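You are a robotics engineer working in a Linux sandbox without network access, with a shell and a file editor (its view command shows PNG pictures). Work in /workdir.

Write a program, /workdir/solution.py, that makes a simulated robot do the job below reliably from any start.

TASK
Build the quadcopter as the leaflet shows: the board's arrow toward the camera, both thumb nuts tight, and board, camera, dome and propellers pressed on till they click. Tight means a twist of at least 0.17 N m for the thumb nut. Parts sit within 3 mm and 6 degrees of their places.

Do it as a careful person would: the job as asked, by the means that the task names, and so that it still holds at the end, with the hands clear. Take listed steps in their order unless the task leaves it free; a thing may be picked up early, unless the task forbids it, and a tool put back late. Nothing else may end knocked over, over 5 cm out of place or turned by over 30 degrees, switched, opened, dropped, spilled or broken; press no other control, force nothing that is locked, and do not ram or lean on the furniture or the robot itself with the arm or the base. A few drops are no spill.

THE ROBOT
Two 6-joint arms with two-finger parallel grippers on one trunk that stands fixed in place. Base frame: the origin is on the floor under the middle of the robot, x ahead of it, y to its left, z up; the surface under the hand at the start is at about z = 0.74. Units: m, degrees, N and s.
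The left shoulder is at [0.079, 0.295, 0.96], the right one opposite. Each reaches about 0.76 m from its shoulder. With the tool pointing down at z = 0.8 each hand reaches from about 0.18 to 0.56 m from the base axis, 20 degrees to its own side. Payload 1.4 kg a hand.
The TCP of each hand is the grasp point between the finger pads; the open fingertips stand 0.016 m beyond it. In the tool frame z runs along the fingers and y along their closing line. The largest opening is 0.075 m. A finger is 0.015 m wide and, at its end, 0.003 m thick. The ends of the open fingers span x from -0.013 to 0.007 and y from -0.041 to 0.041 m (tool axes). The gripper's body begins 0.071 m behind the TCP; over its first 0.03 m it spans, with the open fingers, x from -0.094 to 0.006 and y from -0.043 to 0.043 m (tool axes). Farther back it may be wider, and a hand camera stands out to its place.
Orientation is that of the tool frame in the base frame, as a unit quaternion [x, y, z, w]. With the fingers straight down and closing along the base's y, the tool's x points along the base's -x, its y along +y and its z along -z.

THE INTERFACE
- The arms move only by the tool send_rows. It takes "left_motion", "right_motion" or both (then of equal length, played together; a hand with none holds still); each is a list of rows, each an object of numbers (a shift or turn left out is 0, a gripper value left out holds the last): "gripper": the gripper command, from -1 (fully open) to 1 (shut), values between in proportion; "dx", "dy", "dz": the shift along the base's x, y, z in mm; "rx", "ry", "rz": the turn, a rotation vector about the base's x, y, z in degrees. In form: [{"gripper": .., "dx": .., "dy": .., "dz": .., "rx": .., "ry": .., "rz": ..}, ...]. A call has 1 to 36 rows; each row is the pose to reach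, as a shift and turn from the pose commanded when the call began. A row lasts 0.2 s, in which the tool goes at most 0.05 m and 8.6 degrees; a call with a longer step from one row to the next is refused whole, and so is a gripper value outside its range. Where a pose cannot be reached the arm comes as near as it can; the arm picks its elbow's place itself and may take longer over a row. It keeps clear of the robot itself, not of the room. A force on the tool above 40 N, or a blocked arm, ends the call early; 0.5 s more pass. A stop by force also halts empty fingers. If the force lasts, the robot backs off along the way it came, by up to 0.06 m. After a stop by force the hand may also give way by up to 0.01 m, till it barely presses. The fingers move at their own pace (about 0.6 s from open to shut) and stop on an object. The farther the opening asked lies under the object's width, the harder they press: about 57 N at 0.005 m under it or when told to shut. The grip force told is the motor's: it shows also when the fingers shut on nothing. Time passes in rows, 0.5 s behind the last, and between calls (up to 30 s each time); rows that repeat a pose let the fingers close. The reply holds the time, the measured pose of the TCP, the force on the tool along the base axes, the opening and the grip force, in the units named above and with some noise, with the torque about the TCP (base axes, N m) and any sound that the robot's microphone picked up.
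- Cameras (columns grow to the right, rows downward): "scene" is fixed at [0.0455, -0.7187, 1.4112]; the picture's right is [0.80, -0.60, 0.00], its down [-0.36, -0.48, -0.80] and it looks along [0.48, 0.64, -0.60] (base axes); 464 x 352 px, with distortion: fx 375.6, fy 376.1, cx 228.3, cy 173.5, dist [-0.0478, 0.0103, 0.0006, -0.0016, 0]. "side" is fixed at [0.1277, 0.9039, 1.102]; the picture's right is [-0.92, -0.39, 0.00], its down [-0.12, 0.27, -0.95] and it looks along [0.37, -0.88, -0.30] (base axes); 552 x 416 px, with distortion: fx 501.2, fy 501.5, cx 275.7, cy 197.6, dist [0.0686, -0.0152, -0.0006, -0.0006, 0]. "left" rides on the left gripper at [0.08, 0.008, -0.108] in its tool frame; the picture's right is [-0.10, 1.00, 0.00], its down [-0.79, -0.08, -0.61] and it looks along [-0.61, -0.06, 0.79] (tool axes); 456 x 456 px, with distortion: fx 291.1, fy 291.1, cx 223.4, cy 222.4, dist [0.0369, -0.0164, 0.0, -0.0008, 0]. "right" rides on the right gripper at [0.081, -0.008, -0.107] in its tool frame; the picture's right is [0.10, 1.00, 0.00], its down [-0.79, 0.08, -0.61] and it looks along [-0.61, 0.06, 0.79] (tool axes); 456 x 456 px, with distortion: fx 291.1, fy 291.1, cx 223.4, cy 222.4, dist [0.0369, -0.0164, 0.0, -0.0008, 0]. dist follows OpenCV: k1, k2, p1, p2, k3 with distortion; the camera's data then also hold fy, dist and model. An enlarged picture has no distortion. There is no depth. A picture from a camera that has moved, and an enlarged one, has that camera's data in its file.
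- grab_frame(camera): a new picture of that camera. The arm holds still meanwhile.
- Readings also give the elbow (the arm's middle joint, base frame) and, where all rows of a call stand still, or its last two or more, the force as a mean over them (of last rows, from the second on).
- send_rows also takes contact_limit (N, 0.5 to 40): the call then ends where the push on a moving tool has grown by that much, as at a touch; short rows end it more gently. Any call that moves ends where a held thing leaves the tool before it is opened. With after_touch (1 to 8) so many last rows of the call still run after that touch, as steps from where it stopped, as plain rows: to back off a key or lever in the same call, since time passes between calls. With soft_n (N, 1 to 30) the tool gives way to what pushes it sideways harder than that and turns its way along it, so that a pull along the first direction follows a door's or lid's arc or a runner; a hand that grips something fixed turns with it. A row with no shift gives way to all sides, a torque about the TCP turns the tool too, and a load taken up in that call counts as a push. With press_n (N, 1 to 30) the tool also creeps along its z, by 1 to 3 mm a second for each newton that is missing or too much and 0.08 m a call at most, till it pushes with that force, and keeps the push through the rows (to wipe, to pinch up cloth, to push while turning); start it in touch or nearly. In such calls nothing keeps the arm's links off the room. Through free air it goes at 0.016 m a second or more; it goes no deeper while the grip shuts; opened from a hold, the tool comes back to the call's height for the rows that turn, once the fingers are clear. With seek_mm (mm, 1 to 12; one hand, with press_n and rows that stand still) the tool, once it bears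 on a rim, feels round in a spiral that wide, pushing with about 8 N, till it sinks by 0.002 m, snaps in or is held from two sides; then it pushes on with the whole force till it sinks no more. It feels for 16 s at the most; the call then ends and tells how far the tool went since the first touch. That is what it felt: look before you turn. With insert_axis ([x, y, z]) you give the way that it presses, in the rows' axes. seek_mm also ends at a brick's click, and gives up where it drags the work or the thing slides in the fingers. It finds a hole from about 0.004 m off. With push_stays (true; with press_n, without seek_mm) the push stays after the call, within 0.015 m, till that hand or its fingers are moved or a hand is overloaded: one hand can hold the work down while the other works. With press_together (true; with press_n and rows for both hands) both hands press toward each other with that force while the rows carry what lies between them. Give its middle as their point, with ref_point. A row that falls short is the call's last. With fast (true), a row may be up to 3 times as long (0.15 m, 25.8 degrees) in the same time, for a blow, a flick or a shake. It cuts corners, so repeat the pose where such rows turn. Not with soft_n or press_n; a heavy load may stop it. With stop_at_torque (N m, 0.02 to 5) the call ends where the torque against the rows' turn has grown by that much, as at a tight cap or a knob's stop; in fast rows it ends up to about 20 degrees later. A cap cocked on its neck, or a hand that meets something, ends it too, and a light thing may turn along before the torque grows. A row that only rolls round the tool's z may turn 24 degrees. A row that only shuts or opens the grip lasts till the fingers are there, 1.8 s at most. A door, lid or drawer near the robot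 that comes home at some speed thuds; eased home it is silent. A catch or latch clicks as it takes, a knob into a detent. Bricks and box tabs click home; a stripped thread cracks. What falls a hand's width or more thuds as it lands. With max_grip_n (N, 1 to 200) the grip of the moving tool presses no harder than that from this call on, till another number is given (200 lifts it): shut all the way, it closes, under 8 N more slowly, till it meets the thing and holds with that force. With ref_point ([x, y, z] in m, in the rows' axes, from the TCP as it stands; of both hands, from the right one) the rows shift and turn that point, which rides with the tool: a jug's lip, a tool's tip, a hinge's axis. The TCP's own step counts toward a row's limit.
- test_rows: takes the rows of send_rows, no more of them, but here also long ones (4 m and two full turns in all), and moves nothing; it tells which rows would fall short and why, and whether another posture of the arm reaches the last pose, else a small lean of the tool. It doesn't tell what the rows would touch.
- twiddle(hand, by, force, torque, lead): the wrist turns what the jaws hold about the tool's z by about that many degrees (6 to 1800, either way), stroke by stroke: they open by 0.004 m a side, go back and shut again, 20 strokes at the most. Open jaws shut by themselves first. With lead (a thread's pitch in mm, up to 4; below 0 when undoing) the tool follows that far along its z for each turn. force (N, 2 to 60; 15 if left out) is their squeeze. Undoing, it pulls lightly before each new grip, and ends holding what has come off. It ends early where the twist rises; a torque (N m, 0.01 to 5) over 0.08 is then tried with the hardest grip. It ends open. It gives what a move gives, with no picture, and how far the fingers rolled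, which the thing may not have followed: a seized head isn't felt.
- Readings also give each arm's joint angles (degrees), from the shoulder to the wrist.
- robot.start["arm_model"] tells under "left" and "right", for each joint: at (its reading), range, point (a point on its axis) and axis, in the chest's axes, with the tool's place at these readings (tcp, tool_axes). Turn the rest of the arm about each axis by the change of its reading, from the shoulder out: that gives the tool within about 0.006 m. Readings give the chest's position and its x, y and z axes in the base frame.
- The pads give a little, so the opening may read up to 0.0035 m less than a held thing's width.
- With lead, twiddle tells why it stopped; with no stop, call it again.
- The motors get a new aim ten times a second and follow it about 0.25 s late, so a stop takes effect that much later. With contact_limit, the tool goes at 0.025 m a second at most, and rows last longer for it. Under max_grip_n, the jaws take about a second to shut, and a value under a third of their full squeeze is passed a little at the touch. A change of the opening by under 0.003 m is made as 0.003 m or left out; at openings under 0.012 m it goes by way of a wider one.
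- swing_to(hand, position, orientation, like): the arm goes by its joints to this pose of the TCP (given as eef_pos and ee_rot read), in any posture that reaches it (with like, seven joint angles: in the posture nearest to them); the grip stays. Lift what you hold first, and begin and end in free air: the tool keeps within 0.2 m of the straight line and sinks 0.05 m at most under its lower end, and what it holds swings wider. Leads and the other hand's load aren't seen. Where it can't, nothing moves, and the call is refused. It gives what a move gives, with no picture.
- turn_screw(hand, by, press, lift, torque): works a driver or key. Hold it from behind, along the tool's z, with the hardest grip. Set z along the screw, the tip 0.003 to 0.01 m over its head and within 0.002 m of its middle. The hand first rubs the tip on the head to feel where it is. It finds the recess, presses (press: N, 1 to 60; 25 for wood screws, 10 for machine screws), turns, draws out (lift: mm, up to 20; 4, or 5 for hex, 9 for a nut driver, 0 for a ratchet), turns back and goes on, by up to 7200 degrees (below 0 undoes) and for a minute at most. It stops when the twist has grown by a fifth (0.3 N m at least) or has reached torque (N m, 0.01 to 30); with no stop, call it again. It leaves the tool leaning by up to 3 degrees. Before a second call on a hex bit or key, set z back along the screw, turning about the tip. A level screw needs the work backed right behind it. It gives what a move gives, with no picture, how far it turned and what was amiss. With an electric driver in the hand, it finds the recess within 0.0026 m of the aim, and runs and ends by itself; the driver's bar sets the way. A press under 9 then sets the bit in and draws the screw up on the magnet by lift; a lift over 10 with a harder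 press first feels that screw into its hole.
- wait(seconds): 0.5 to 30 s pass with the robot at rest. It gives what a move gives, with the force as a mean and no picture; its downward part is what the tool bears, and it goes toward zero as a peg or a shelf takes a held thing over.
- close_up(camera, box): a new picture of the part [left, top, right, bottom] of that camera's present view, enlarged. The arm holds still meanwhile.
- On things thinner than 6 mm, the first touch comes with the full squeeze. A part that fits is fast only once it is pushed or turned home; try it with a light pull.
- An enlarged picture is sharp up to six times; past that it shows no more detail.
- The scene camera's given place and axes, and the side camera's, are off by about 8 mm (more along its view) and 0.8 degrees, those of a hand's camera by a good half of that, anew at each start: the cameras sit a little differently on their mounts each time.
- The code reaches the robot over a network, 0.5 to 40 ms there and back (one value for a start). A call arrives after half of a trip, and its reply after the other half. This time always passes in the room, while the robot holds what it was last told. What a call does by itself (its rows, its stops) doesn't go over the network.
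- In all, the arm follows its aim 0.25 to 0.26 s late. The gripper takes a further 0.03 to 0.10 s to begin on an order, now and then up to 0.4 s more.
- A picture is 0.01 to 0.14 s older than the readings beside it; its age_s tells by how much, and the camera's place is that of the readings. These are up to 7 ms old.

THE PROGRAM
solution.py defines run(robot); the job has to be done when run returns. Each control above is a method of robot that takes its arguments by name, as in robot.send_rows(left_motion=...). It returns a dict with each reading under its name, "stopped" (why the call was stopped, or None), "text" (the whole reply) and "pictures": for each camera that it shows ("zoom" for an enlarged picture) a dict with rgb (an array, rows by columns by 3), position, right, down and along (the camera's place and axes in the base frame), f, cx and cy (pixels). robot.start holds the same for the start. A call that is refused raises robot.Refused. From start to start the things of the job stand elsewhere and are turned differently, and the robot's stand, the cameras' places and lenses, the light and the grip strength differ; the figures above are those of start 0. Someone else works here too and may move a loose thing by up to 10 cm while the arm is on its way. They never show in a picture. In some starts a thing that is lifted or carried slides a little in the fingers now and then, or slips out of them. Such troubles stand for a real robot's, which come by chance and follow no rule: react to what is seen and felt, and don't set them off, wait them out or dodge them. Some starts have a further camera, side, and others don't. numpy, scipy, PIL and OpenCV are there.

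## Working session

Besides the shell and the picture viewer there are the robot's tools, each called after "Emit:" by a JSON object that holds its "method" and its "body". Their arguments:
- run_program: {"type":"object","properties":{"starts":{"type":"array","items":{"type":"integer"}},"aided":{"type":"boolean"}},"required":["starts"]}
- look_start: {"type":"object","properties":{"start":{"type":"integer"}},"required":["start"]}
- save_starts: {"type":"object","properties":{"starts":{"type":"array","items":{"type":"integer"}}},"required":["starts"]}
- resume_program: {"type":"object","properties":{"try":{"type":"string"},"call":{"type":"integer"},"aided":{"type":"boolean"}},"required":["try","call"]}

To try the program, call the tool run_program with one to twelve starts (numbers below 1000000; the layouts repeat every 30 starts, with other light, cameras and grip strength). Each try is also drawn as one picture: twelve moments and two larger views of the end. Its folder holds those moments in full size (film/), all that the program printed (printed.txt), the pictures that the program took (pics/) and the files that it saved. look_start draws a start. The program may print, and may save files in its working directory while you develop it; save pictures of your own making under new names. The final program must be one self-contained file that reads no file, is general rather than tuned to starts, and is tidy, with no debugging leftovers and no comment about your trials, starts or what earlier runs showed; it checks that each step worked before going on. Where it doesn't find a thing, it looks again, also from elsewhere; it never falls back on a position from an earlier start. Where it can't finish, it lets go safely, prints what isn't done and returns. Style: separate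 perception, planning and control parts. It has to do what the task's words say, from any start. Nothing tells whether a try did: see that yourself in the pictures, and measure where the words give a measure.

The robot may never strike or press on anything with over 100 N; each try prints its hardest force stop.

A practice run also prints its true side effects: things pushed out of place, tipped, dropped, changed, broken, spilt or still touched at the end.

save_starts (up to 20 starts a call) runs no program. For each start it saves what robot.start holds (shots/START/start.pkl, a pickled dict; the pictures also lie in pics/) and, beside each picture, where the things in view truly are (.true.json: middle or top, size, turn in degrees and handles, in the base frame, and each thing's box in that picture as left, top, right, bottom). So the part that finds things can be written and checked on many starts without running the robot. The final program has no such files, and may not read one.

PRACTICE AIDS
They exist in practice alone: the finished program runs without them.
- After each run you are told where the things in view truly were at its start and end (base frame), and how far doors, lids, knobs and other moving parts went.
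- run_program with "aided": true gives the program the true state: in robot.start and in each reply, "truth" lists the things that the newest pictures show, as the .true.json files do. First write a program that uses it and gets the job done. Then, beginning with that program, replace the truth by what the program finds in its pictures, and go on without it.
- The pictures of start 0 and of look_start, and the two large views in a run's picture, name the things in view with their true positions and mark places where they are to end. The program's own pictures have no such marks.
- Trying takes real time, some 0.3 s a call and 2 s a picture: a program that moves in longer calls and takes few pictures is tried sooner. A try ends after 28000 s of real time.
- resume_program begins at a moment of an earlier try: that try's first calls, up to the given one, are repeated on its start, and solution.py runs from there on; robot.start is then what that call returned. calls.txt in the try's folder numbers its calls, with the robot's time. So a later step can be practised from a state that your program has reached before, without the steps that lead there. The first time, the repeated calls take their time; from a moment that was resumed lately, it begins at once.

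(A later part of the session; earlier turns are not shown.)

Emit:
{"method": "run_program", "body": {"starts": [257,258,259,260,261,262,263,264,265,266,267,268]}}

```text
start 257: the program ran to its end; ended at 1284 s after 1327 calls; force stops 0; side effects: none; picture: runs/063_start257/film.png
truly, at the start (base frame, m): quadcopter hub middle [0.5, -0.015, 0.773], turned -90.0 degrees; motor arm middle [0.329, -0.239, 0.765], turned -151.0 degrees; rotor guard middle [0.62, -0.234, 0.754], turned -77.0 degrees; motor arm middle [0.397, 0.229, 0.765], turned 78.0 degrees; rotor guard middle [0.594, 0.22, 0.754], turned 87.0 degrees; motor arm middle [0.469, 0.22, 0.765], turned 91.0 degrees; rotor guard middle [0.609, 0.346, 0.754], turned 75.0 degrees; motor arm middle [0.466, -0.274, 0.765], turned 97.0 degrees; rotor guard middle [0.641, -0.38, 0.754], turned 128.0 degrees; top plate middle [0.49, -0.15, 0.748], turned 0.0 degrees; flight battery middle [0.536, 0.112, 0.755], turned 120.0 degrees; kit propeller middle [0.297, -0.019, 0.748], turned -103.0 degrees; kit propeller middle [0.46, 0.359, 0.748], turned 27.0 degrees; kit propeller middle [0.323, 0.29, 0.748], turned 88.0 degrees; kit propeller middle [0.372, -0.344, 0.748], turned 19.0 degrees; control board middle [0.309, 0.172, 0.745], turned -79.0 degrees
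truly, at the end (base frame, m): quadcopter hub middle [0.369, -0.047, 0.773], turned -92.0 degrees; motor arm middle [0.307, -0.105, 0.766], turned -137.0 degrees; rotor guard middle [0.458, -0.141, 0.778], turned -46.0 degrees; motor arm middle [0.311, 0.016, 0.766], turned 133.0 degrees; rotor guard middle [0.465, 0.041, 0.778], turned 42.0 degrees; motor arm middle [0.432, 0.011, 0.766], turned 42.0 degrees; rotor guard middle [0.281, 0.049, 0.778], turned 133.0 degrees; motor arm middle [0.427, -0.109, 0.766], turned -47.0 degrees; rotor guard middle [0.275, -0.136, 0.778], turned -136.0 degrees; top plate middle [0.37, -0.047, 0.772], turned -92.0 degrees; flight battery middle [0.369, -0.046, 0.783], turned 88.0 degrees; kit propeller middle [0.283, -0.128, 0.791], turned -137.0 degrees; kit propeller middle [0.289, 0.04, 0.791], turned -47.0 degrees; kit propeller middle [0.456, 0.033, 0.791], turned -138.0 degrees; kit propeller middle [0.45, -0.133, 0.791], turned -46.0 degrees; control board middle [0.369, -0.047, 0.756], turned -92.0 degrees

start 258: the program ran to its end; ended at 1385 s after 1407 calls; force stops 0; side effects: none; picture: runs/063_start258/film.png
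truly, at the start (base frame, m): quadcopter hub middle [0.475, 0.105, 0.773], turned -100.0 degrees; motor arm middle [0.456, -0.187, 0.765], turned -152.0 degrees; rotor guard middle [0.615, -0.118, 0.754], turned -180.0 degrees; motor arm middle [0.42, 0.252, 0.765], turned 1.0 degrees; rotor guard middle [0.587, 0.308, 0.754], turned 91.0 degrees; motor arm middle [0.314, 0.176, 0.765], turned 97.0 degrees; rotor guard middle [0.576, 0.447, 0.754], turned 101.0 degrees; motor arm middle [0.32, -0.169, 0.765], turned -120.0 degrees; rotor guard middle [0.654, -0.255, 0.754], turned -10.0 degrees; top plate middle [0.486, -0.05, 0.748], turned -4.0 degrees; flight battery middle [0.612, 0.165, 0.755], turned -145.0 degrees; kit propeller middle [0.317, 0.036, 0.748], turned -176.0 degrees; kit propeller middle [0.429, 0.334, 0.748], turned 146.0 degrees; kit propeller middle [0.711, 0.355, 0.748], turned 69.0 degrees; kit propeller middle [0.386, -0.297, 0.748], turned -163.0 degrees; control board middle [0.338, -0.019, 0.745], turned -178.0 degrees
truly, at the end (base frame, m): quadcopter hub middle [0.375, -0.001, 0.773], turned -94.0 degrees; motor arm middle [0.311, -0.056, 0.766], turned -139.0 degrees; rotor guard middle [0.278, -0.085, 0.778], turned -139.0 degrees; motor arm middle [0.321, 0.064, 0.766], turned 130.0 degrees; rotor guard middle [0.292, 0.099, 0.778], turned 130.0 degrees; motor arm middle [0.44, 0.054, 0.766], turned 40.0 degrees; rotor guard middle [0.474, 0.083, 0.778], turned 41.0 degrees; motor arm middle [0.431, -0.065, 0.766], turned -49.0 degrees; rotor guard middle [0.46, -0.098, 0.778], turned -49.0 degrees; top plate middle [0.376, -0.001, 0.772], turned -95.0 degrees; flight battery middle [0.376, -0.001, 0.783], turned -95.0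 degrees; kit propeller middle [0.465, 0.076, 0.791], turned -140.0 degrees; kit propeller middle [0.3, 0.089, 0.791], turned 131.0 degrees; kit propeller middle [0.286, -0.078, 0.791], turned 39.0 degrees; kit propeller middle [0.452, -0.09, 0.791], turned 132.0 degrees; control board middle [0.375, -0.001, 0.756], turned -95.0 degrees
Setback: the green board is not where it was.

start 259: the program ran to its end; ended at 1403 s after 1419 calls; force stops 0; side effects: none; picture: runs/063_start259/film.png
truly, at the start (base frame, m): quadcopter hub middle [0.505, -0.065, 0.773], turned -93.0 degrees; motor arm middle [0.354, -0.286, 0.765], turned -16.0 degrees; rotor guard middle [0.624, -0.293, 0.754], turned -90.0 degrees; motor arm middle [0.353, 0.166, 0.765], turned 113.0 degrees; rotor guard middle [0.606, 0.083, 0.754], turned 97.0 degrees; motor arm middle [0.473, 0.178, 0.765], turned 99.0 degrees; rotor guard middle [0.598, 0.232, 0.754], turned 111.0 degrees; motor arm middle [0.458, -0.325, 0.765], turned -96.0 degrees; rotor guard middle [0.619, -0.412, 0.754], turned -178.0 degrees; top plate middle [0.49, -0.2, 0.748], turned 0.0 degrees; flight battery middle [0.337, 0.041, 0.755], turned 90.0 degrees; kit propeller middle [0.436, -0.408, 0.748], turned -4.0 degrees; kit propeller middle [0.472, 0.305, 0.748], turned 65.0 degrees; kit propeller middle [0.342, 0.309, 0.748], turned -178.0 degrees; kit propeller middle [0.431, -0.464, 0.748], turned -1.0 degrees; control board middle [0.386, -0.095, 0.745], turned -121.0 degrees
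truly, at the end (base frame, m): quadcopter hub middle [0.375, -0.035, 0.773], turned -95.0 degrees; motor arm middle [0.31, -0.089, 0.766], turned -141.0 degrees; rotor guard middle [0.458, -0.135, 0.778], turned -50.0 degrees; motor arm middle [0.32, 0.03, 0.766], turned 131.0 degrees; rotor guard middle [0.291, 0.064, 0.778], turned 131.0 degrees; motor arm middle [0.441, 0.019, 0.766], turned 41.0 degrees; rotor guard middle [0.475, 0.049, 0.778], turned 40.0 degrees; motor arm middle [0.429, -0.1, 0.766], turned -50.0 degrees; rotor guard middle [0.275, -0.118, 0.778], turned -141.0 degrees; top plate middle [0.375, -0.035, 0.772], turned -95.0 degrees; flight battery middle [0.374, -0.035, 0.783], turned 85.0 degrees; kit propeller middle [0.284, -0.11, 0.791], turned 39.0 degrees; kit propeller middle [0.299, 0.055, 0.791], turned -48.0 degrees; kit propeller middle [0.465, 0.041, 0.791], turned 39.0 degrees; kit propeller middle [0.45, -0.125, 0.791], turned -49.0 degrees; control board middle [0.375, -0.035, 0.756], turned -95.0 degrees
Setback: the left hand was stopped.

start 260: the program ran to its end; ended at 1241 s after 1265 calls; force stops 0; side effects: none; picture: runs/063_start260/film.png
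truly, at the start (base frame, m): quadcopter hub middle [0.481, -0.005, 0.773], turned -81.0 degrees; motor arm middle [0.376, -0.275, 0.765], turned -91.0 degrees; rotor guard middle [0.603, -0.202, 0.754], turned -108.0 degrees; motor arm middle [0.406, 0.201, 0.765], turned -108.0 degrees; rotor guard middle [0.59, 0.215, 0.754], turned 86.0 degrees; motor arm middle [0.3, 0.259, 0.765], turned 95.0 degrees; rotor guard middle [0.55, 0.35, 0.754], turned 80.0 degrees; motor arm middle [0.462, -0.29, 0.765], turned -66.0 degrees; rotor guard middle [0.714, -0.379, 0.754], turned 24.0 degrees; top plate middle [0.465, -0.16, 0.748], turned -2.0 degrees; flight battery middle [0.616, 0.094, 0.755], turned -170.0 degrees; kit propeller middle [0.363, -0.398, 0.748], turned -110.0 degrees; kit propeller middle [0.49, 0.226, 0.748], turned 106.0 degrees; kit propeller middle [0.419, 0.358, 0.748], turned 168.0 degrees; kit propeller middle [0.481, -0.399, 0.748], turned -34.0 degrees; control board middle [0.3, -0.077, 0.745], turned -101.0 degrees
truly, at the end (base frame, m): quadcopter hub middle [0.373, -0.046, 0.773], turned -92.0 degrees; motor arm middle [0.312, -0.104, 0.766], turned -136.0 degrees; rotor guard middle [0.463, -0.139, 0.778], turned -46.0 degrees; motor arm middle [0.316, 0.017, 0.766], turned 132.0 degrees; rotor guard middle [0.285, 0.05, 0.778], turned 132.0 degrees; motor arm middle [0.436, 0.013, 0.766], turned 43.0 degrees; rotor guard middle [0.469, 0.044, 0.778], turned 43.0 degrees; motor arm middle [0.432, -0.107, 0.766], turned -46.0 degrees; rotor guard middle [0.28, -0.135, 0.778], turned -136.0 degrees; top plate middle [0.374, -0.045, 0.772], turned -92.0 degrees; flight battery middle [0.374, -0.045, 0.783], turned -92.0 degrees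; kit propeller middle [0.289, -0.127, 0.791], turned -137.0 degrees; kit propeller middle [0.294, 0.041, 0.791], turned 133.0 degrees; kit propeller middle [0.46, 0.035, 0.791], turned 42.0 degrees; kit propeller middle [0.455, -0.131, 0.791], turned -45.0 degrees; control board middle [0.373, -0.046, 0.756], turned -91.0 degrees

start 261: the program ran to its end; ended at 3155 s after 3839 calls; force stops 6, the hardest at 43 N; side effects: none; picture: runs/063_start261/film.png
truly, at the start (base frame, m): quadcopter hub middle [0.453, 0.031, 0.773], turned -90.0 degrees; motor arm middle [0.327, -0.192, 0.765], turned -84.0 degrees; rotor guard middle [0.543, -0.24, 0.754], turned -89.0 degrees; motor arm middle [0.3, 0.176, 0.765], turned 4.0 degrees; rotor guard middle [0.541, 0.209, 0.754], turned 87.0 degrees; motor arm middle [0.401, 0.212, 0.765], turned 96.0 degrees; rotor guard middle [0.531, 0.349, 0.754], turned -96.0 degrees; motor arm middle [0.437, -0.281, 0.765], turned -91.0 degrees; rotor guard middle [0.61, -0.38, 0.754], turned 148.0 degrees; top plate middle [0.456, -0.112, 0.748], turned 13.0 degrees; flight battery middle [0.234, 0.091, 0.755], turned -152.0 degrees; kit propeller middle [0.312, -0.357, 0.748], turned 70.0 degrees; kit propeller middle [0.404, 0.307, 0.748], turned -7.0 degrees; kit propeller middle [0.271, 0.338, 0.748], turned 179.0 degrees; kit propeller middle [0.459, -0.394, 0.748], turned 4.0 degrees; control board middle [0.578, 0.048, 0.745], turned 175.0 degrees
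truly, at the end (base frame, m): quadcopter hub middle [0.35, -0.001, 0.773], turned -96.0 degrees; motor arm middle [0.327, -0.192, 0.765], turned -84.0 degrees; rotor guard middle [0.543, -0.24, 0.754], turned -89.0 degrees; motor arm middle [0.3, 0.176, 0.765], turned 4.0 degrees; rotor guard middle [0.541, 0.209, 0.754], turned 87.0 degrees; motor arm middle [0.401, 0.212, 0.765], turned 96.0 degrees; rotor guard middle [0.531, 0.349, 0.754], turned -96.0 degrees; motor arm middle [0.437, -0.281, 0.765], turned -91.0 degrees; rotor guard middle [0.61, -0.38, 0.754], turned 148.0 degrees; top plate middle [0.456, -0.112, 0.748], turned 13.0 degrees; flight battery middle [0.234, 0.091, 0.755], turned -152.0 degrees; kit propeller middle [0.312, -0.357, 0.748], turned 70.0 degrees; kit propeller middle [0.404, 0.307, 0.748], turned -7.0 degrees; kit propeller middle [0.271, 0.338, 0.748], turned 179.0 degrees; kit propeller middle [0.459, -0.394, 0.748], turned 4.0 degrees; control board middle [0.578, 0.048, 0.745], turned 175.0 degrees
Setback: the red camera is not held as it should be.
Setback: the red camera is not where it was.
Setback: the red camera does not go in.
Setback: the red camera does not go in.
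Setback: the red camera does not go in.
Setback: the red camera does not click.
Setback: the red camera does not click.
Setback: the red camera does not go in.
Setback: the red camera does not click.
Setback: the red camera does not click.
Setback: the red camera does not click.
Setback: the red camera does not click.
Setback: the red camera does not click.
Setback: the red camera does not click.
Setback: the red camera does not click.
Setback: the red camera does not go in.
Setback: the red camera does not go in.
Setback: the red camera does not click.
Setback: the red camera does not click.
Setback: the red camera does not click.
Setback: the red camera does not click.
Setback: the red camera does not go in.
Setback: the red camera does not click.
Setback: the red camera does not click.
Setback: the red camera does not go in.
Setback: the red camera does not go in.
Setback: the red camera does not click.
Setback: the red camera does not click.
Setback: the red camera does not click.
Setback: the red camera does not go in.
Not done: the red camera.
Not done: the green board.
Not done: the white arm.
Not done: the white arm.
Not done: the red arm.
Not done: the red arm.
Not done: the black plate.
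Not done: the purple nut.
Not done: the purple nut.
Not done: the yellow guard.
Not done: the yellow guard.
Not done: the yellow guard.
Not done: the yellow guard.
Not done: the blue prop.
Not done: the orange prop.
Not done: the blue prop.
Not done: the orange prop.
Not done: the teal battery.
Not done: the white dome.

start 262: the program ran to its end; ended at 1421 s after 1451 calls; force stops 0; side effects: none; picture: runs/063_start262/film.png
truly, at the start (base frame, m): quadcopter hub middle [0.5, -0.065, 0.773], turned -90.0 degrees; motor arm middle [0.348, -0.24, 0.765], turned 141.0 degrees; rotor guard middle [0.659, -0.271, 0.754], turned -68.0 degrees; motor arm middle [0.4, 0.167, 0.765], turned 67.0 degrees; rotor guard middle [0.515, 0.169, 0.754], turned 87.0 degrees; motor arm middle [0.618, 0.006, 0.765], turned 69.0 degrees; rotor guard middle [0.533, 0.306, 0.754], turned 92.0 degrees; motor arm middle [0.486, -0.318, 0.765], turned -83.0 degrees; rotor guard middle [0.641, -0.401, 0.754], turned -88.0 degrees; top plate middle [0.49, -0.2, 0.748], turned 0.0 degrees; flight battery middle [0.3, -0.051, 0.755], turned 2.0 degrees; kit propeller middle [0.451, -0.434, 0.748], turned 14.0 degrees; kit propeller middle [0.42, 0.308, 0.748], turned 111.0 degrees; kit propeller middle [0.305, 0.109, 0.748], turned -89.0 degrees; kit propeller middle [0.301, -0.361, 0.748], turned -27.0 degrees; control board middle [0.335, 0.3, 0.745], turned 123.0 degrees
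truly, at the end (base frame, m): quadcopter hub middle [0.372, -0.033, 0.773], turned -94.0 degrees; motor arm middle [0.308, -0.089, 0.766], turned -139.0 degrees; rotor guard middle [0.457, -0.131, 0.778], turned -50.0 degrees; motor arm middle [0.316, 0.031, 0.766], turned 131.0 degrees; rotor guard middle [0.275, -0.119, 0.778], turned -138.0 degrees; motor arm middle [0.436, 0.023, 0.766], turned 41.0 degrees; rotor guard middle [0.47, 0.052, 0.778], turned 41.0 degrees; motor arm middle [0.428, -0.097, 0.766], turned -49.0 degrees; rotor guard middle [0.287, 0.065, 0.778], turned 131.0 degrees; top plate middle [0.372, -0.034, 0.772], turned -94.0 degrees; flight battery middle [0.372, -0.033, 0.783], turned 86.0 degrees; kit propeller middle [0.461, 0.044, 0.791], turned 40.0 degrees; kit propeller middle [0.295, 0.056, 0.791], turned 132.0 degrees; kit propeller middle [0.284, -0.11, 0.791], turned -140.0 degrees; kit propeller middle [0.449, -0.121, 0.791], turned -49.0 degrees; control board middle [0.372, -0.033, 0.756], turned -94.0 degrees
Setback: the right hand was stopped.

start 263: the program ran to its end; ended at 2578 s after 3165 calls; force stops 0; side effects: none; picture: runs/063_start263/film.png
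truly, at the start (base frame, m): quadcopter hub middle [0.538, -0.114, 0.773], turned -92.0 degrees; motor arm middle [0.374, -0.159, 0.765], turned -59.0 degrees; rotor guard middle [0.691, -0.298, 0.754], turned -171.0 degrees; motor arm middle [0.538, 0.119, 0.765], turned -97.0 degrees; rotor guard middle [0.645, 0.093, 0.754], turned -22.0 degrees; motor arm middle [0.37, 0.265, 0.765], turned -10.0 degrees; rotor guard middle [0.672, 0.233, 0.754], turned 97.0 degrees; motor arm middle [0.56, -0.419, 0.765], turned -124.0 degrees; rotor guard middle [0.705, -0.447, 0.754], turned -157.0 degrees; top plate middle [0.547, -0.285, 0.748], turned 0.0 degrees; flight battery middle [0.675, -0.034, 0.755], turned -141.0 degrees; kit propeller middle [0.422, -0.372, 0.748], turned -48.0 degrees; kit propeller middle [0.542, 0.223, 0.748], turned -14.0 degrees; kit propeller middle [0.51, 0.286, 0.748], turned -2.0 degrees; kit propeller middle [0.412, -0.482, 0.748], turned 144.0 degrees; control board middle [0.412, 0.131, 0.745], turned -162.0 degrees
truly, at the end (base frame, m): quadcopter hub middle [0.412, -0.019, 0.773], turned -90.0 degrees; motor arm middle [0.352, -0.079, 0.766], turned -135.0 degrees; rotor guard middle [0.691, -0.298, 0.754], turned -171.0 degrees; motor arm middle [0.352, 0.041, 0.766], turned 135.0 degrees; rotor guard middle [0.645, 0.093, 0.754], turned -22.0 degrees; motor arm middle [0.479, -0.005, 0.76], turned 45.0 degrees; rotor guard middle [0.672, 0.233, 0.754], turned 97.0 degrees; motor arm middle [0.428, -0.401, 0.756], turned -41.0 degrees; rotor guard middle [0.684, -0.418, 0.754], turned -153.0 degrees; top plate middle [0.601, -0.191, 0.748], turned -59.0 degrees; flight battery middle [0.576, 0.166, 0.755], turned -90.0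 degrees; kit propeller middle [0.38, -0.215, 0.748], turned 60.0 degrees; kit propeller middle [0.542, 0.223, 0.748], turned -14.0 degrees; kit propeller middle [0.51, 0.286, 0.748], turned -2.0 degrees; kit propeller middle [0.363, -0.314, 0.748], turned 62.0 degrees; control board middle [0.412, -0.019, 0.756], turned -91.0 degrees
Setback: the white dome is not where it was.
Setback: something is in the way of the right hand.
Setback: something is in the way of the right hand.
Setback: the left hand was stopped.
Setback: the left hand was stopped on its way.
Setback: the yellow guard is not where it was.
Setback: the right hand was stopped.
Setback: the right hand was stopped.
Setback: the right hand was stopped.
Setback: the right hand was stopped.
Setback: the right hand was stopped on its way.
Setback: the white arm is not held as it should be.
Setback: the right hand was stopped.
Setback: the right hand was stopped.
Not done: the white arm.
Not done: the white arm.
Not done: the black plate.
Not done: the purple nut.
Not done: the purple nut.
Not done: the yellow guard.
Not done: the yellow guard.
Not done: the yellow guard.
Not done: the yellow guard.
Not done: the blue prop.
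Not done: the orange prop.
Not done: the blue prop.
Not done: the orange prop.
Not done: the teal battery.
Not done: the white dome.

start 264: the program ran to its end; ended at 1170 s after 1120 calls; force stops 0; side effects: none; picture: runs/063_start264/film.png
truly, at the start (base frame, m): quadcopter hub middle [0.456, 0.058, 0.773], turned -89.0 degrees; motor arm middle [0.253, -0.18, 0.765], turned -85.0 degrees; rotor guard middle [0.578, -0.185, 0.754], turned -94.0 degrees; motor arm middle [0.262, 0.27, 0.765], turned 109.0 degrees; rotor guard middle [0.551, 0.263, 0.754], turned 87.0 degrees; motor arm middle [0.374, 0.315, 0.765], turned 167.0 degrees; rotor guard middle [0.551, 0.386, 0.754], turned 97.0 degrees; motor arm middle [0.427, -0.23, 0.765], turned -93.0 degrees; rotor guard middle [0.73, -0.318, 0.754], turned 151.0 degrees; top plate middle [0.44, -0.1, 0.748], turned 0.0 degrees; flight battery middle [0.596, 0.152, 0.755], turned -119.0 degrees; kit propeller middle [0.334, -0.272, 0.748], turned -11.0 degrees; kit propeller middle [0.273, 0.106, 0.748], turned -29.0 degrees; kit propeller middle [0.31, 0.403, 0.748], turned -18.0 degrees; kit propeller middle [0.422, -0.366, 0.748], turned 0.0 degrees; control board middle [0.276, 0.008, 0.745], turned -15.0 degrees
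truly, at the end (base frame, m): quadcopter hub middle [0.399, 0.041, 0.773], turned -93.0 degrees; motor arm middle [0.336, -0.017, 0.766], turned -137.0 degrees; rotor guard middle [0.305, -0.194, 0.754], turned 150.0 degrees; motor arm middle [0.341, 0.103, 0.766], turned 133.0 degrees; rotor guard middle [0.311, 0.136, 0.778], turned 133.0 degrees; motor arm middle [0.462, 0.099, 0.766], turned 43.0 degrees; rotor guard middle [0.494, 0.13, 0.778], turned 44.0 degrees; motor arm middle [0.456, -0.022, 0.766], turned -48.0 degrees; rotor guard middle [0.673, -0.313, 0.754], turned 152.0 degrees; top plate middle [0.399, 0.041, 0.772], turned -93.0 degrees; flight battery middle [0.435, 0.36, 0.755], turned -120.0 degrees; kit propeller middle [0.334, -0.272, 0.748], turned -11.0 degrees; kit propeller middle [0.377, 0.239, 0.748], turned 0.0 degrees; kit propeller middle [0.31, 0.403, 0.748], turned -18.0 degrees; kit propeller middle [0.422, -0.366, 0.748], turned 0.0 degrees; control board middle [0.399, 0.041, 0.756], turned -92.0 degrees
Setback: there is no room for the yellow guard.
Setback: there is no room for the yellow guard.
Setback: there is no room for the yellow guard.
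Setback: there is no room for the yellow guard.
Setback: there is no room for the yellow guard.
Setback: there is no room for the yellow guard.
Setback: there is no room for the yellow guard.
Setback: there is no room for the yellow guard.
Setback: there is no room for the yellow guard.
Setback: there is no room for the yellow guard.
Setback: there is no room for the yellow guard.
Setback: there is no room for the yellow guard.
Setback: there is no room for the yellow guard.
Setback: there is no room for the yellow guard.
Setback: there is no room for the yellow guard.
Setback: there is no room for the yellow guard.
Setback: there is no room for the yellow guard.
Setback: there is no room for the yellow guard.
Setback: there is no room for the yellow guard.
Setback: there is no room for the yellow guard.
Setback: there is no room for the yellow guard.
Setback: there is no room for the yellow guard.
Setback: there is no room for the yellow guard.
Setback: there is no room for the yellow guard.
Setback: there is no room for the yellow guard.
Setback: there is no room for the yellow guard.
Setback: there is no room for the yellow guard.
Setback: there is no room for the yellow guard.
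Setback: there is no room for the yellow guard.
Setback: there is no room for the yellow guard.
Not done: the yellow guard.
Not done: the yellow guard.
Not done: the blue prop.
Not done: the orange prop.
Not done: the blue prop.
Not done: the orange prop.
Not done: the teal battery.
Not done: the white dome.

start 265: the program ran to its end; ended at 1288 s after 1362 calls; force stops 0; side effects: none; picture: runs/063_start265/film.png
truly, at the start (base frame, m): quadcopter hub middle [0.468, 0.04, 0.773], turned -88.0 degrees; motor arm middle [0.442, -0.225, 0.765], turned -93.0 degrees; rotor guard middle [0.635, -0.185, 0.754], turned -82.0 degrees; motor arm middle [0.441, 0.344, 0.765], turned -163.0 degrees; rotor guard middle [0.63, 0.264, 0.754], turned -93.0 degrees; motor arm middle [0.534, 0.179, 0.765], turned 89.0 degrees; rotor guard middle [0.612, 0.395, 0.754], turned 93.0 degrees; motor arm middle [0.641, 0.023, 0.765], turned -73.0 degrees; rotor guard middle [0.663, -0.34, 0.754], turned 57.0 degrees; top plate middle [0.445, -0.105, 0.748], turned -5.0 degrees; flight battery middle [0.314, 0.378, 0.755], turned -72.0 degrees; kit propeller middle [0.52, -0.333, 0.748], turned 13.0 degrees; kit propeller middle [0.437, 0.435, 0.748], turned 4.0 degrees; kit propeller middle [0.322, 0.262, 0.748], turned 44.0 degrees; kit propeller middle [0.329, -0.342, 0.748], turned 20.0 degrees; control board middle [0.313, -0.059, 0.745], turned -174.0 degrees
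truly, at the end (base frame, m): quadcopter hub middle [0.377, -0.004, 0.773], turned -94.0 degrees; motor arm middle [0.313, -0.06, 0.766], turned -138.0 degrees; rotor guard middle [0.463, -0.1, 0.778], turned -47.0 degrees; motor arm middle [0.321, 0.06, 0.766], turned 131.0 degrees; rotor guard middle [0.291, 0.094, 0.778], turned 131.0 degrees; motor arm middle [0.441, 0.052, 0.766], turned 41.0 degrees; rotor guard middle [0.475, 0.081, 0.778], turned 40.0 degrees; motor arm middle [0.433, -0.067, 0.766], turned -48.0 degrees; rotor guard middle [0.28, -0.09, 0.778], turned -138.0 degrees; top plate middle [0.376, -0.004, 0.772], turned -94.0 degrees; flight battery middle [0.376, -0.004, 0.783], turned -94.0 degrees; kit propeller middle [0.289, -0.082, 0.791], turned 41.0 degrees; kit propeller middle [0.299, 0.085, 0.791], turned -49.0 degrees; kit propeller middle [0.465, 0.073, 0.791], turned -139.0 degrees; kit propeller middle [0.455, -0.092, 0.791], turned -47.0 degrees; control board middle [0.377, -0.004, 0.756], turned -94.0 degrees
Setback: the red arm does not lie as planned.

start 266: the program ran to its end; ended at 1273 s after 1294 calls; force stops 0; side effects: none; picture: runs/063_start266/film.png
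truly, at the start (base frame, m): quadcopter hub middle [0.507, -0.07, 0.773], turned -92.0 degrees; motor arm middle [0.44, -0.336, 0.765], turned -125.0 degrees; rotor guard middle [0.57, -0.294, 0.754], turned -89.0 degrees; motor arm middle [0.319, 0.231, 0.765], turned 94.0 degrees; rotor guard middle [0.565, 0.137, 0.754], turned -176.0 degrees; motor arm middle [0.463, 0.2, 0.765], turned 76.0 degrees; rotor guard middle [0.58, 0.284, 0.754], turned 163.0 degrees; motor arm middle [0.314, -0.19, 0.765], turned -34.0 degrees; rotor guard middle [0.8, -0.303, 0.754], turned -176.0 degrees; top plate middle [0.49, -0.2, 0.748], turned 0.0 degrees; flight battery middle [0.446, 0.067, 0.755], turned -157.0 degrees; kit propeller middle [0.343, -0.329, 0.748], turned -102.0 degrees; kit propeller middle [0.37, 0.209, 0.748], turned -89.0 degrees; kit propeller middle [0.443, 0.303, 0.748], turned -9.0 degrees; kit propeller middle [0.336, -0.441, 0.748], turned -157.0 degrees; control board middle [0.35, 0.025, 0.745], turned 160.0 degrees
truly, at the end (base frame, m): quadcopter hub middle [0.368, -0.045, 0.773], turned -91.0 degrees; motor arm middle [0.308, -0.105, 0.766], turned -135.0 degrees; rotor guard middle [0.46, -0.138, 0.778], turned -44.0 degrees; motor arm middle [0.31, 0.016, 0.766], turned 133.0 degrees; rotor guard middle [0.279, 0.049, 0.778], turned 133.0 degrees; motor arm middle [0.431, 0.014, 0.766], turned 43.0 degrees; rotor guard middle [0.463, 0.044, 0.778], turned 43.0 degrees; motor arm middle [0.428, -0.106, 0.766], turned -45.0 degrees; rotor guard middle [0.276, -0.136, 0.778], turned -136.0 degrees; top plate middle [0.369, -0.044, 0.772], turned -91.0 degrees; flight battery middle [0.369, -0.044, 0.783], turned -91.0 degrees;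 kit propeller middle [0.285, -0.128, 0.791], turned -137.0 degrees; kit propeller middle [0.287, 0.04, 0.791], turned -46.0 degrees; kit propeller middle [0.454, 0.036, 0.791], turned 42.0 degrees; kit propeller middle [0.451, -0.129, 0.791], turned 136.0 degrees; control board middle [0.368, -0.045, 0.756], turned -91.0 degrees
Setback: the white arm does not lie as planned.

start 267: the program ran to its end; ended at 1367 s after 1429 calls; force stops 0; side effects: none; picture: runs/063_start267/film.png
truly, at the start (base frame, m): quadcopter hub middle [0.45, -0.065, 0.773], turned -90.0 degrees; motor arm middle [0.275, -0.355, 0.765], turned -117.0 degrees; rotor guard middle [0.548, -0.31, 0.754], turned -93.0 degrees; motor arm middle [0.264, 0.159, 0.765], turned 112.0 degrees; rotor guard middle [0.515, 0.081, 0.754], turned -90.0 degrees; motor arm middle [0.388, 0.106, 0.765], turned -176.0 degrees; rotor guard middle [0.551, 0.281, 0.754], turned 90.0 degrees; motor arm middle [0.402, -0.323, 0.765], turned 135.0 degrees; rotor guard middle [0.641, -0.437, 0.754], turned 80.0 degrees; top plate middle [0.44, -0.2, 0.748], turned 0.0 degrees; flight battery middle [0.59, -0.093, 0.755], turned -81.0 degrees; kit propeller middle [0.386, -0.449, 0.748], turned -18.0 degrees; kit propeller middle [0.384, 0.221, 0.748], turned 60.0 degrees; kit propeller middle [0.687, 0.241, 0.748], turned 82.0 degrees; kit propeller middle [0.513, -0.447, 0.748], turned 86.0 degrees; control board middle [0.291, -0.168, 0.745], turned -112.0 degrees
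truly, at the end (base frame, m): quadcopter hub middle [0.367, 0.007, 0.773], turned -90.0 degrees; motor arm middle [0.308, -0.053, 0.766], turned -134.0 degrees; rotor guard middle [0.277, -0.086, 0.778], turned -133.0 degrees; motor arm middle [0.307, 0.068, 0.766], turned 134.0 degrees; rotor guard middle [0.46, 0.097, 0.778], turned 42.0 degrees; motor arm middle [0.427, 0.067, 0.766], turned 44.0 degrees; rotor guard middle [0.276, 0.1, 0.778], turned 134.0 degrees; motor arm middle [0.428, -0.052, 0.766], turned -45.0 degrees; rotor guard middle [0.46, -0.083, 0.778], turned -45.0 degrees; top plate middle [0.366, 0.008, 0.772], turned -90.0 degrees; flight battery middle [0.366, 0.008, 0.783], turned -90.0 degrees; kit propeller middle [0.285, -0.077, 0.791], turned 45.0 degrees; kit propeller middle [0.284, 0.091, 0.791], turned -45.0 degrees; kit propeller middle [0.451, 0.09, 0.791], turned -139.0 degrees; kit propeller middle [0.451, -0.075, 0.791], turned -44.0 degrees; control board middle [0.367, 0.007, 0.756], turned -89.0 degrees
Setback: the right hand was stopped on its way.

start 268: the program ran to its end; ended at 1314 s after 1338 calls; force stops 0; side effects: none; picture: runs/063_start268/film.png
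truly, at the start (base frame, m): quadcopter hub middle [0.553, -0.101, 0.773], turned 83.0 degrees; motor arm middle [0.284, -0.193, 0.765], turned -67.0 degrees; rotor guard middle [0.523, -0.336, 0.754], turned -104.0 degrees; motor arm middle [0.344, 0.099, 0.765], turned 77.0 degrees; rotor guard middle [0.546, 0.1, 0.754], turned 96.0 degrees; motor arm middle [0.276, 0.252, 0.765], turned 37.0 degrees; rotor guard middle [0.576, 0.239, 0.754], turned 86.0 degrees; motor arm middle [0.395, -0.337, 0.765], turned -94.0 degrees; rotor guard middle [0.543, -0.497, 0.754], turned 145.0 degrees; top plate middle [0.402, -0.162, 0.748], turned -101.0 degrees; flight battery middle [0.4, -0.044, 0.755], turned -95.0 degrees; kit propeller middle [0.29, -0.427, 0.748], turned 23.0 degrees; kit propeller middle [0.239, 0.089, 0.748], turned 99.0 degrees; kit propeller middle [0.442, 0.254, 0.748], turned 0.0 degrees; kit propeller middle [0.343, -0.508, 0.748], turned -1.0 degrees; control board middle [0.299, -0.017, 0.745], turned -51.0 degrees
truly, at the end (base frame, m): quadcopter hub middle [0.356, -0.052, 0.773], turned -96.0 degrees; motor arm middle [0.29, -0.106, 0.766], turned -141.0 degrees; rotor guard middle [0.256, -0.134, 0.778], turned -141.0 degrees; motor arm middle [0.302, 0.013, 0.766], turned 130.0 degrees; rotor guard middle [0.273, 0.047, 0.778], turned 130.0 degrees; motor arm middle [0.422, 0.001, 0.766], turned 39.0 degrees; rotor guard middle [0.457, 0.029, 0.778], turned 39.0 degrees; motor arm middle [0.41, -0.118, 0.766], turned -51.0 degrees; rotor guard middle [0.438, -0.152, 0.778], turned -50.0 degrees; top plate middle [0.355, -0.053, 0.772], turned 84.0 degrees; flight battery middle [0.354, -0.052, 0.783], turned -96.0 degrees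; kit propeller middle [0.265, -0.127, 0.791], turned 38.0 degrees; kit propeller middle [0.281, 0.038, 0.791], turned 131.0 degrees; kit propeller middle [0.447, 0.022, 0.791], turned -141.0 degrees; kit propeller middle [0.431, -0.143, 0.791], turned -49.0 degrees; control board middle [0.356, -0.052, 0.756], turned -97.0 degrees
Setback: the black plate is not where it was.
```

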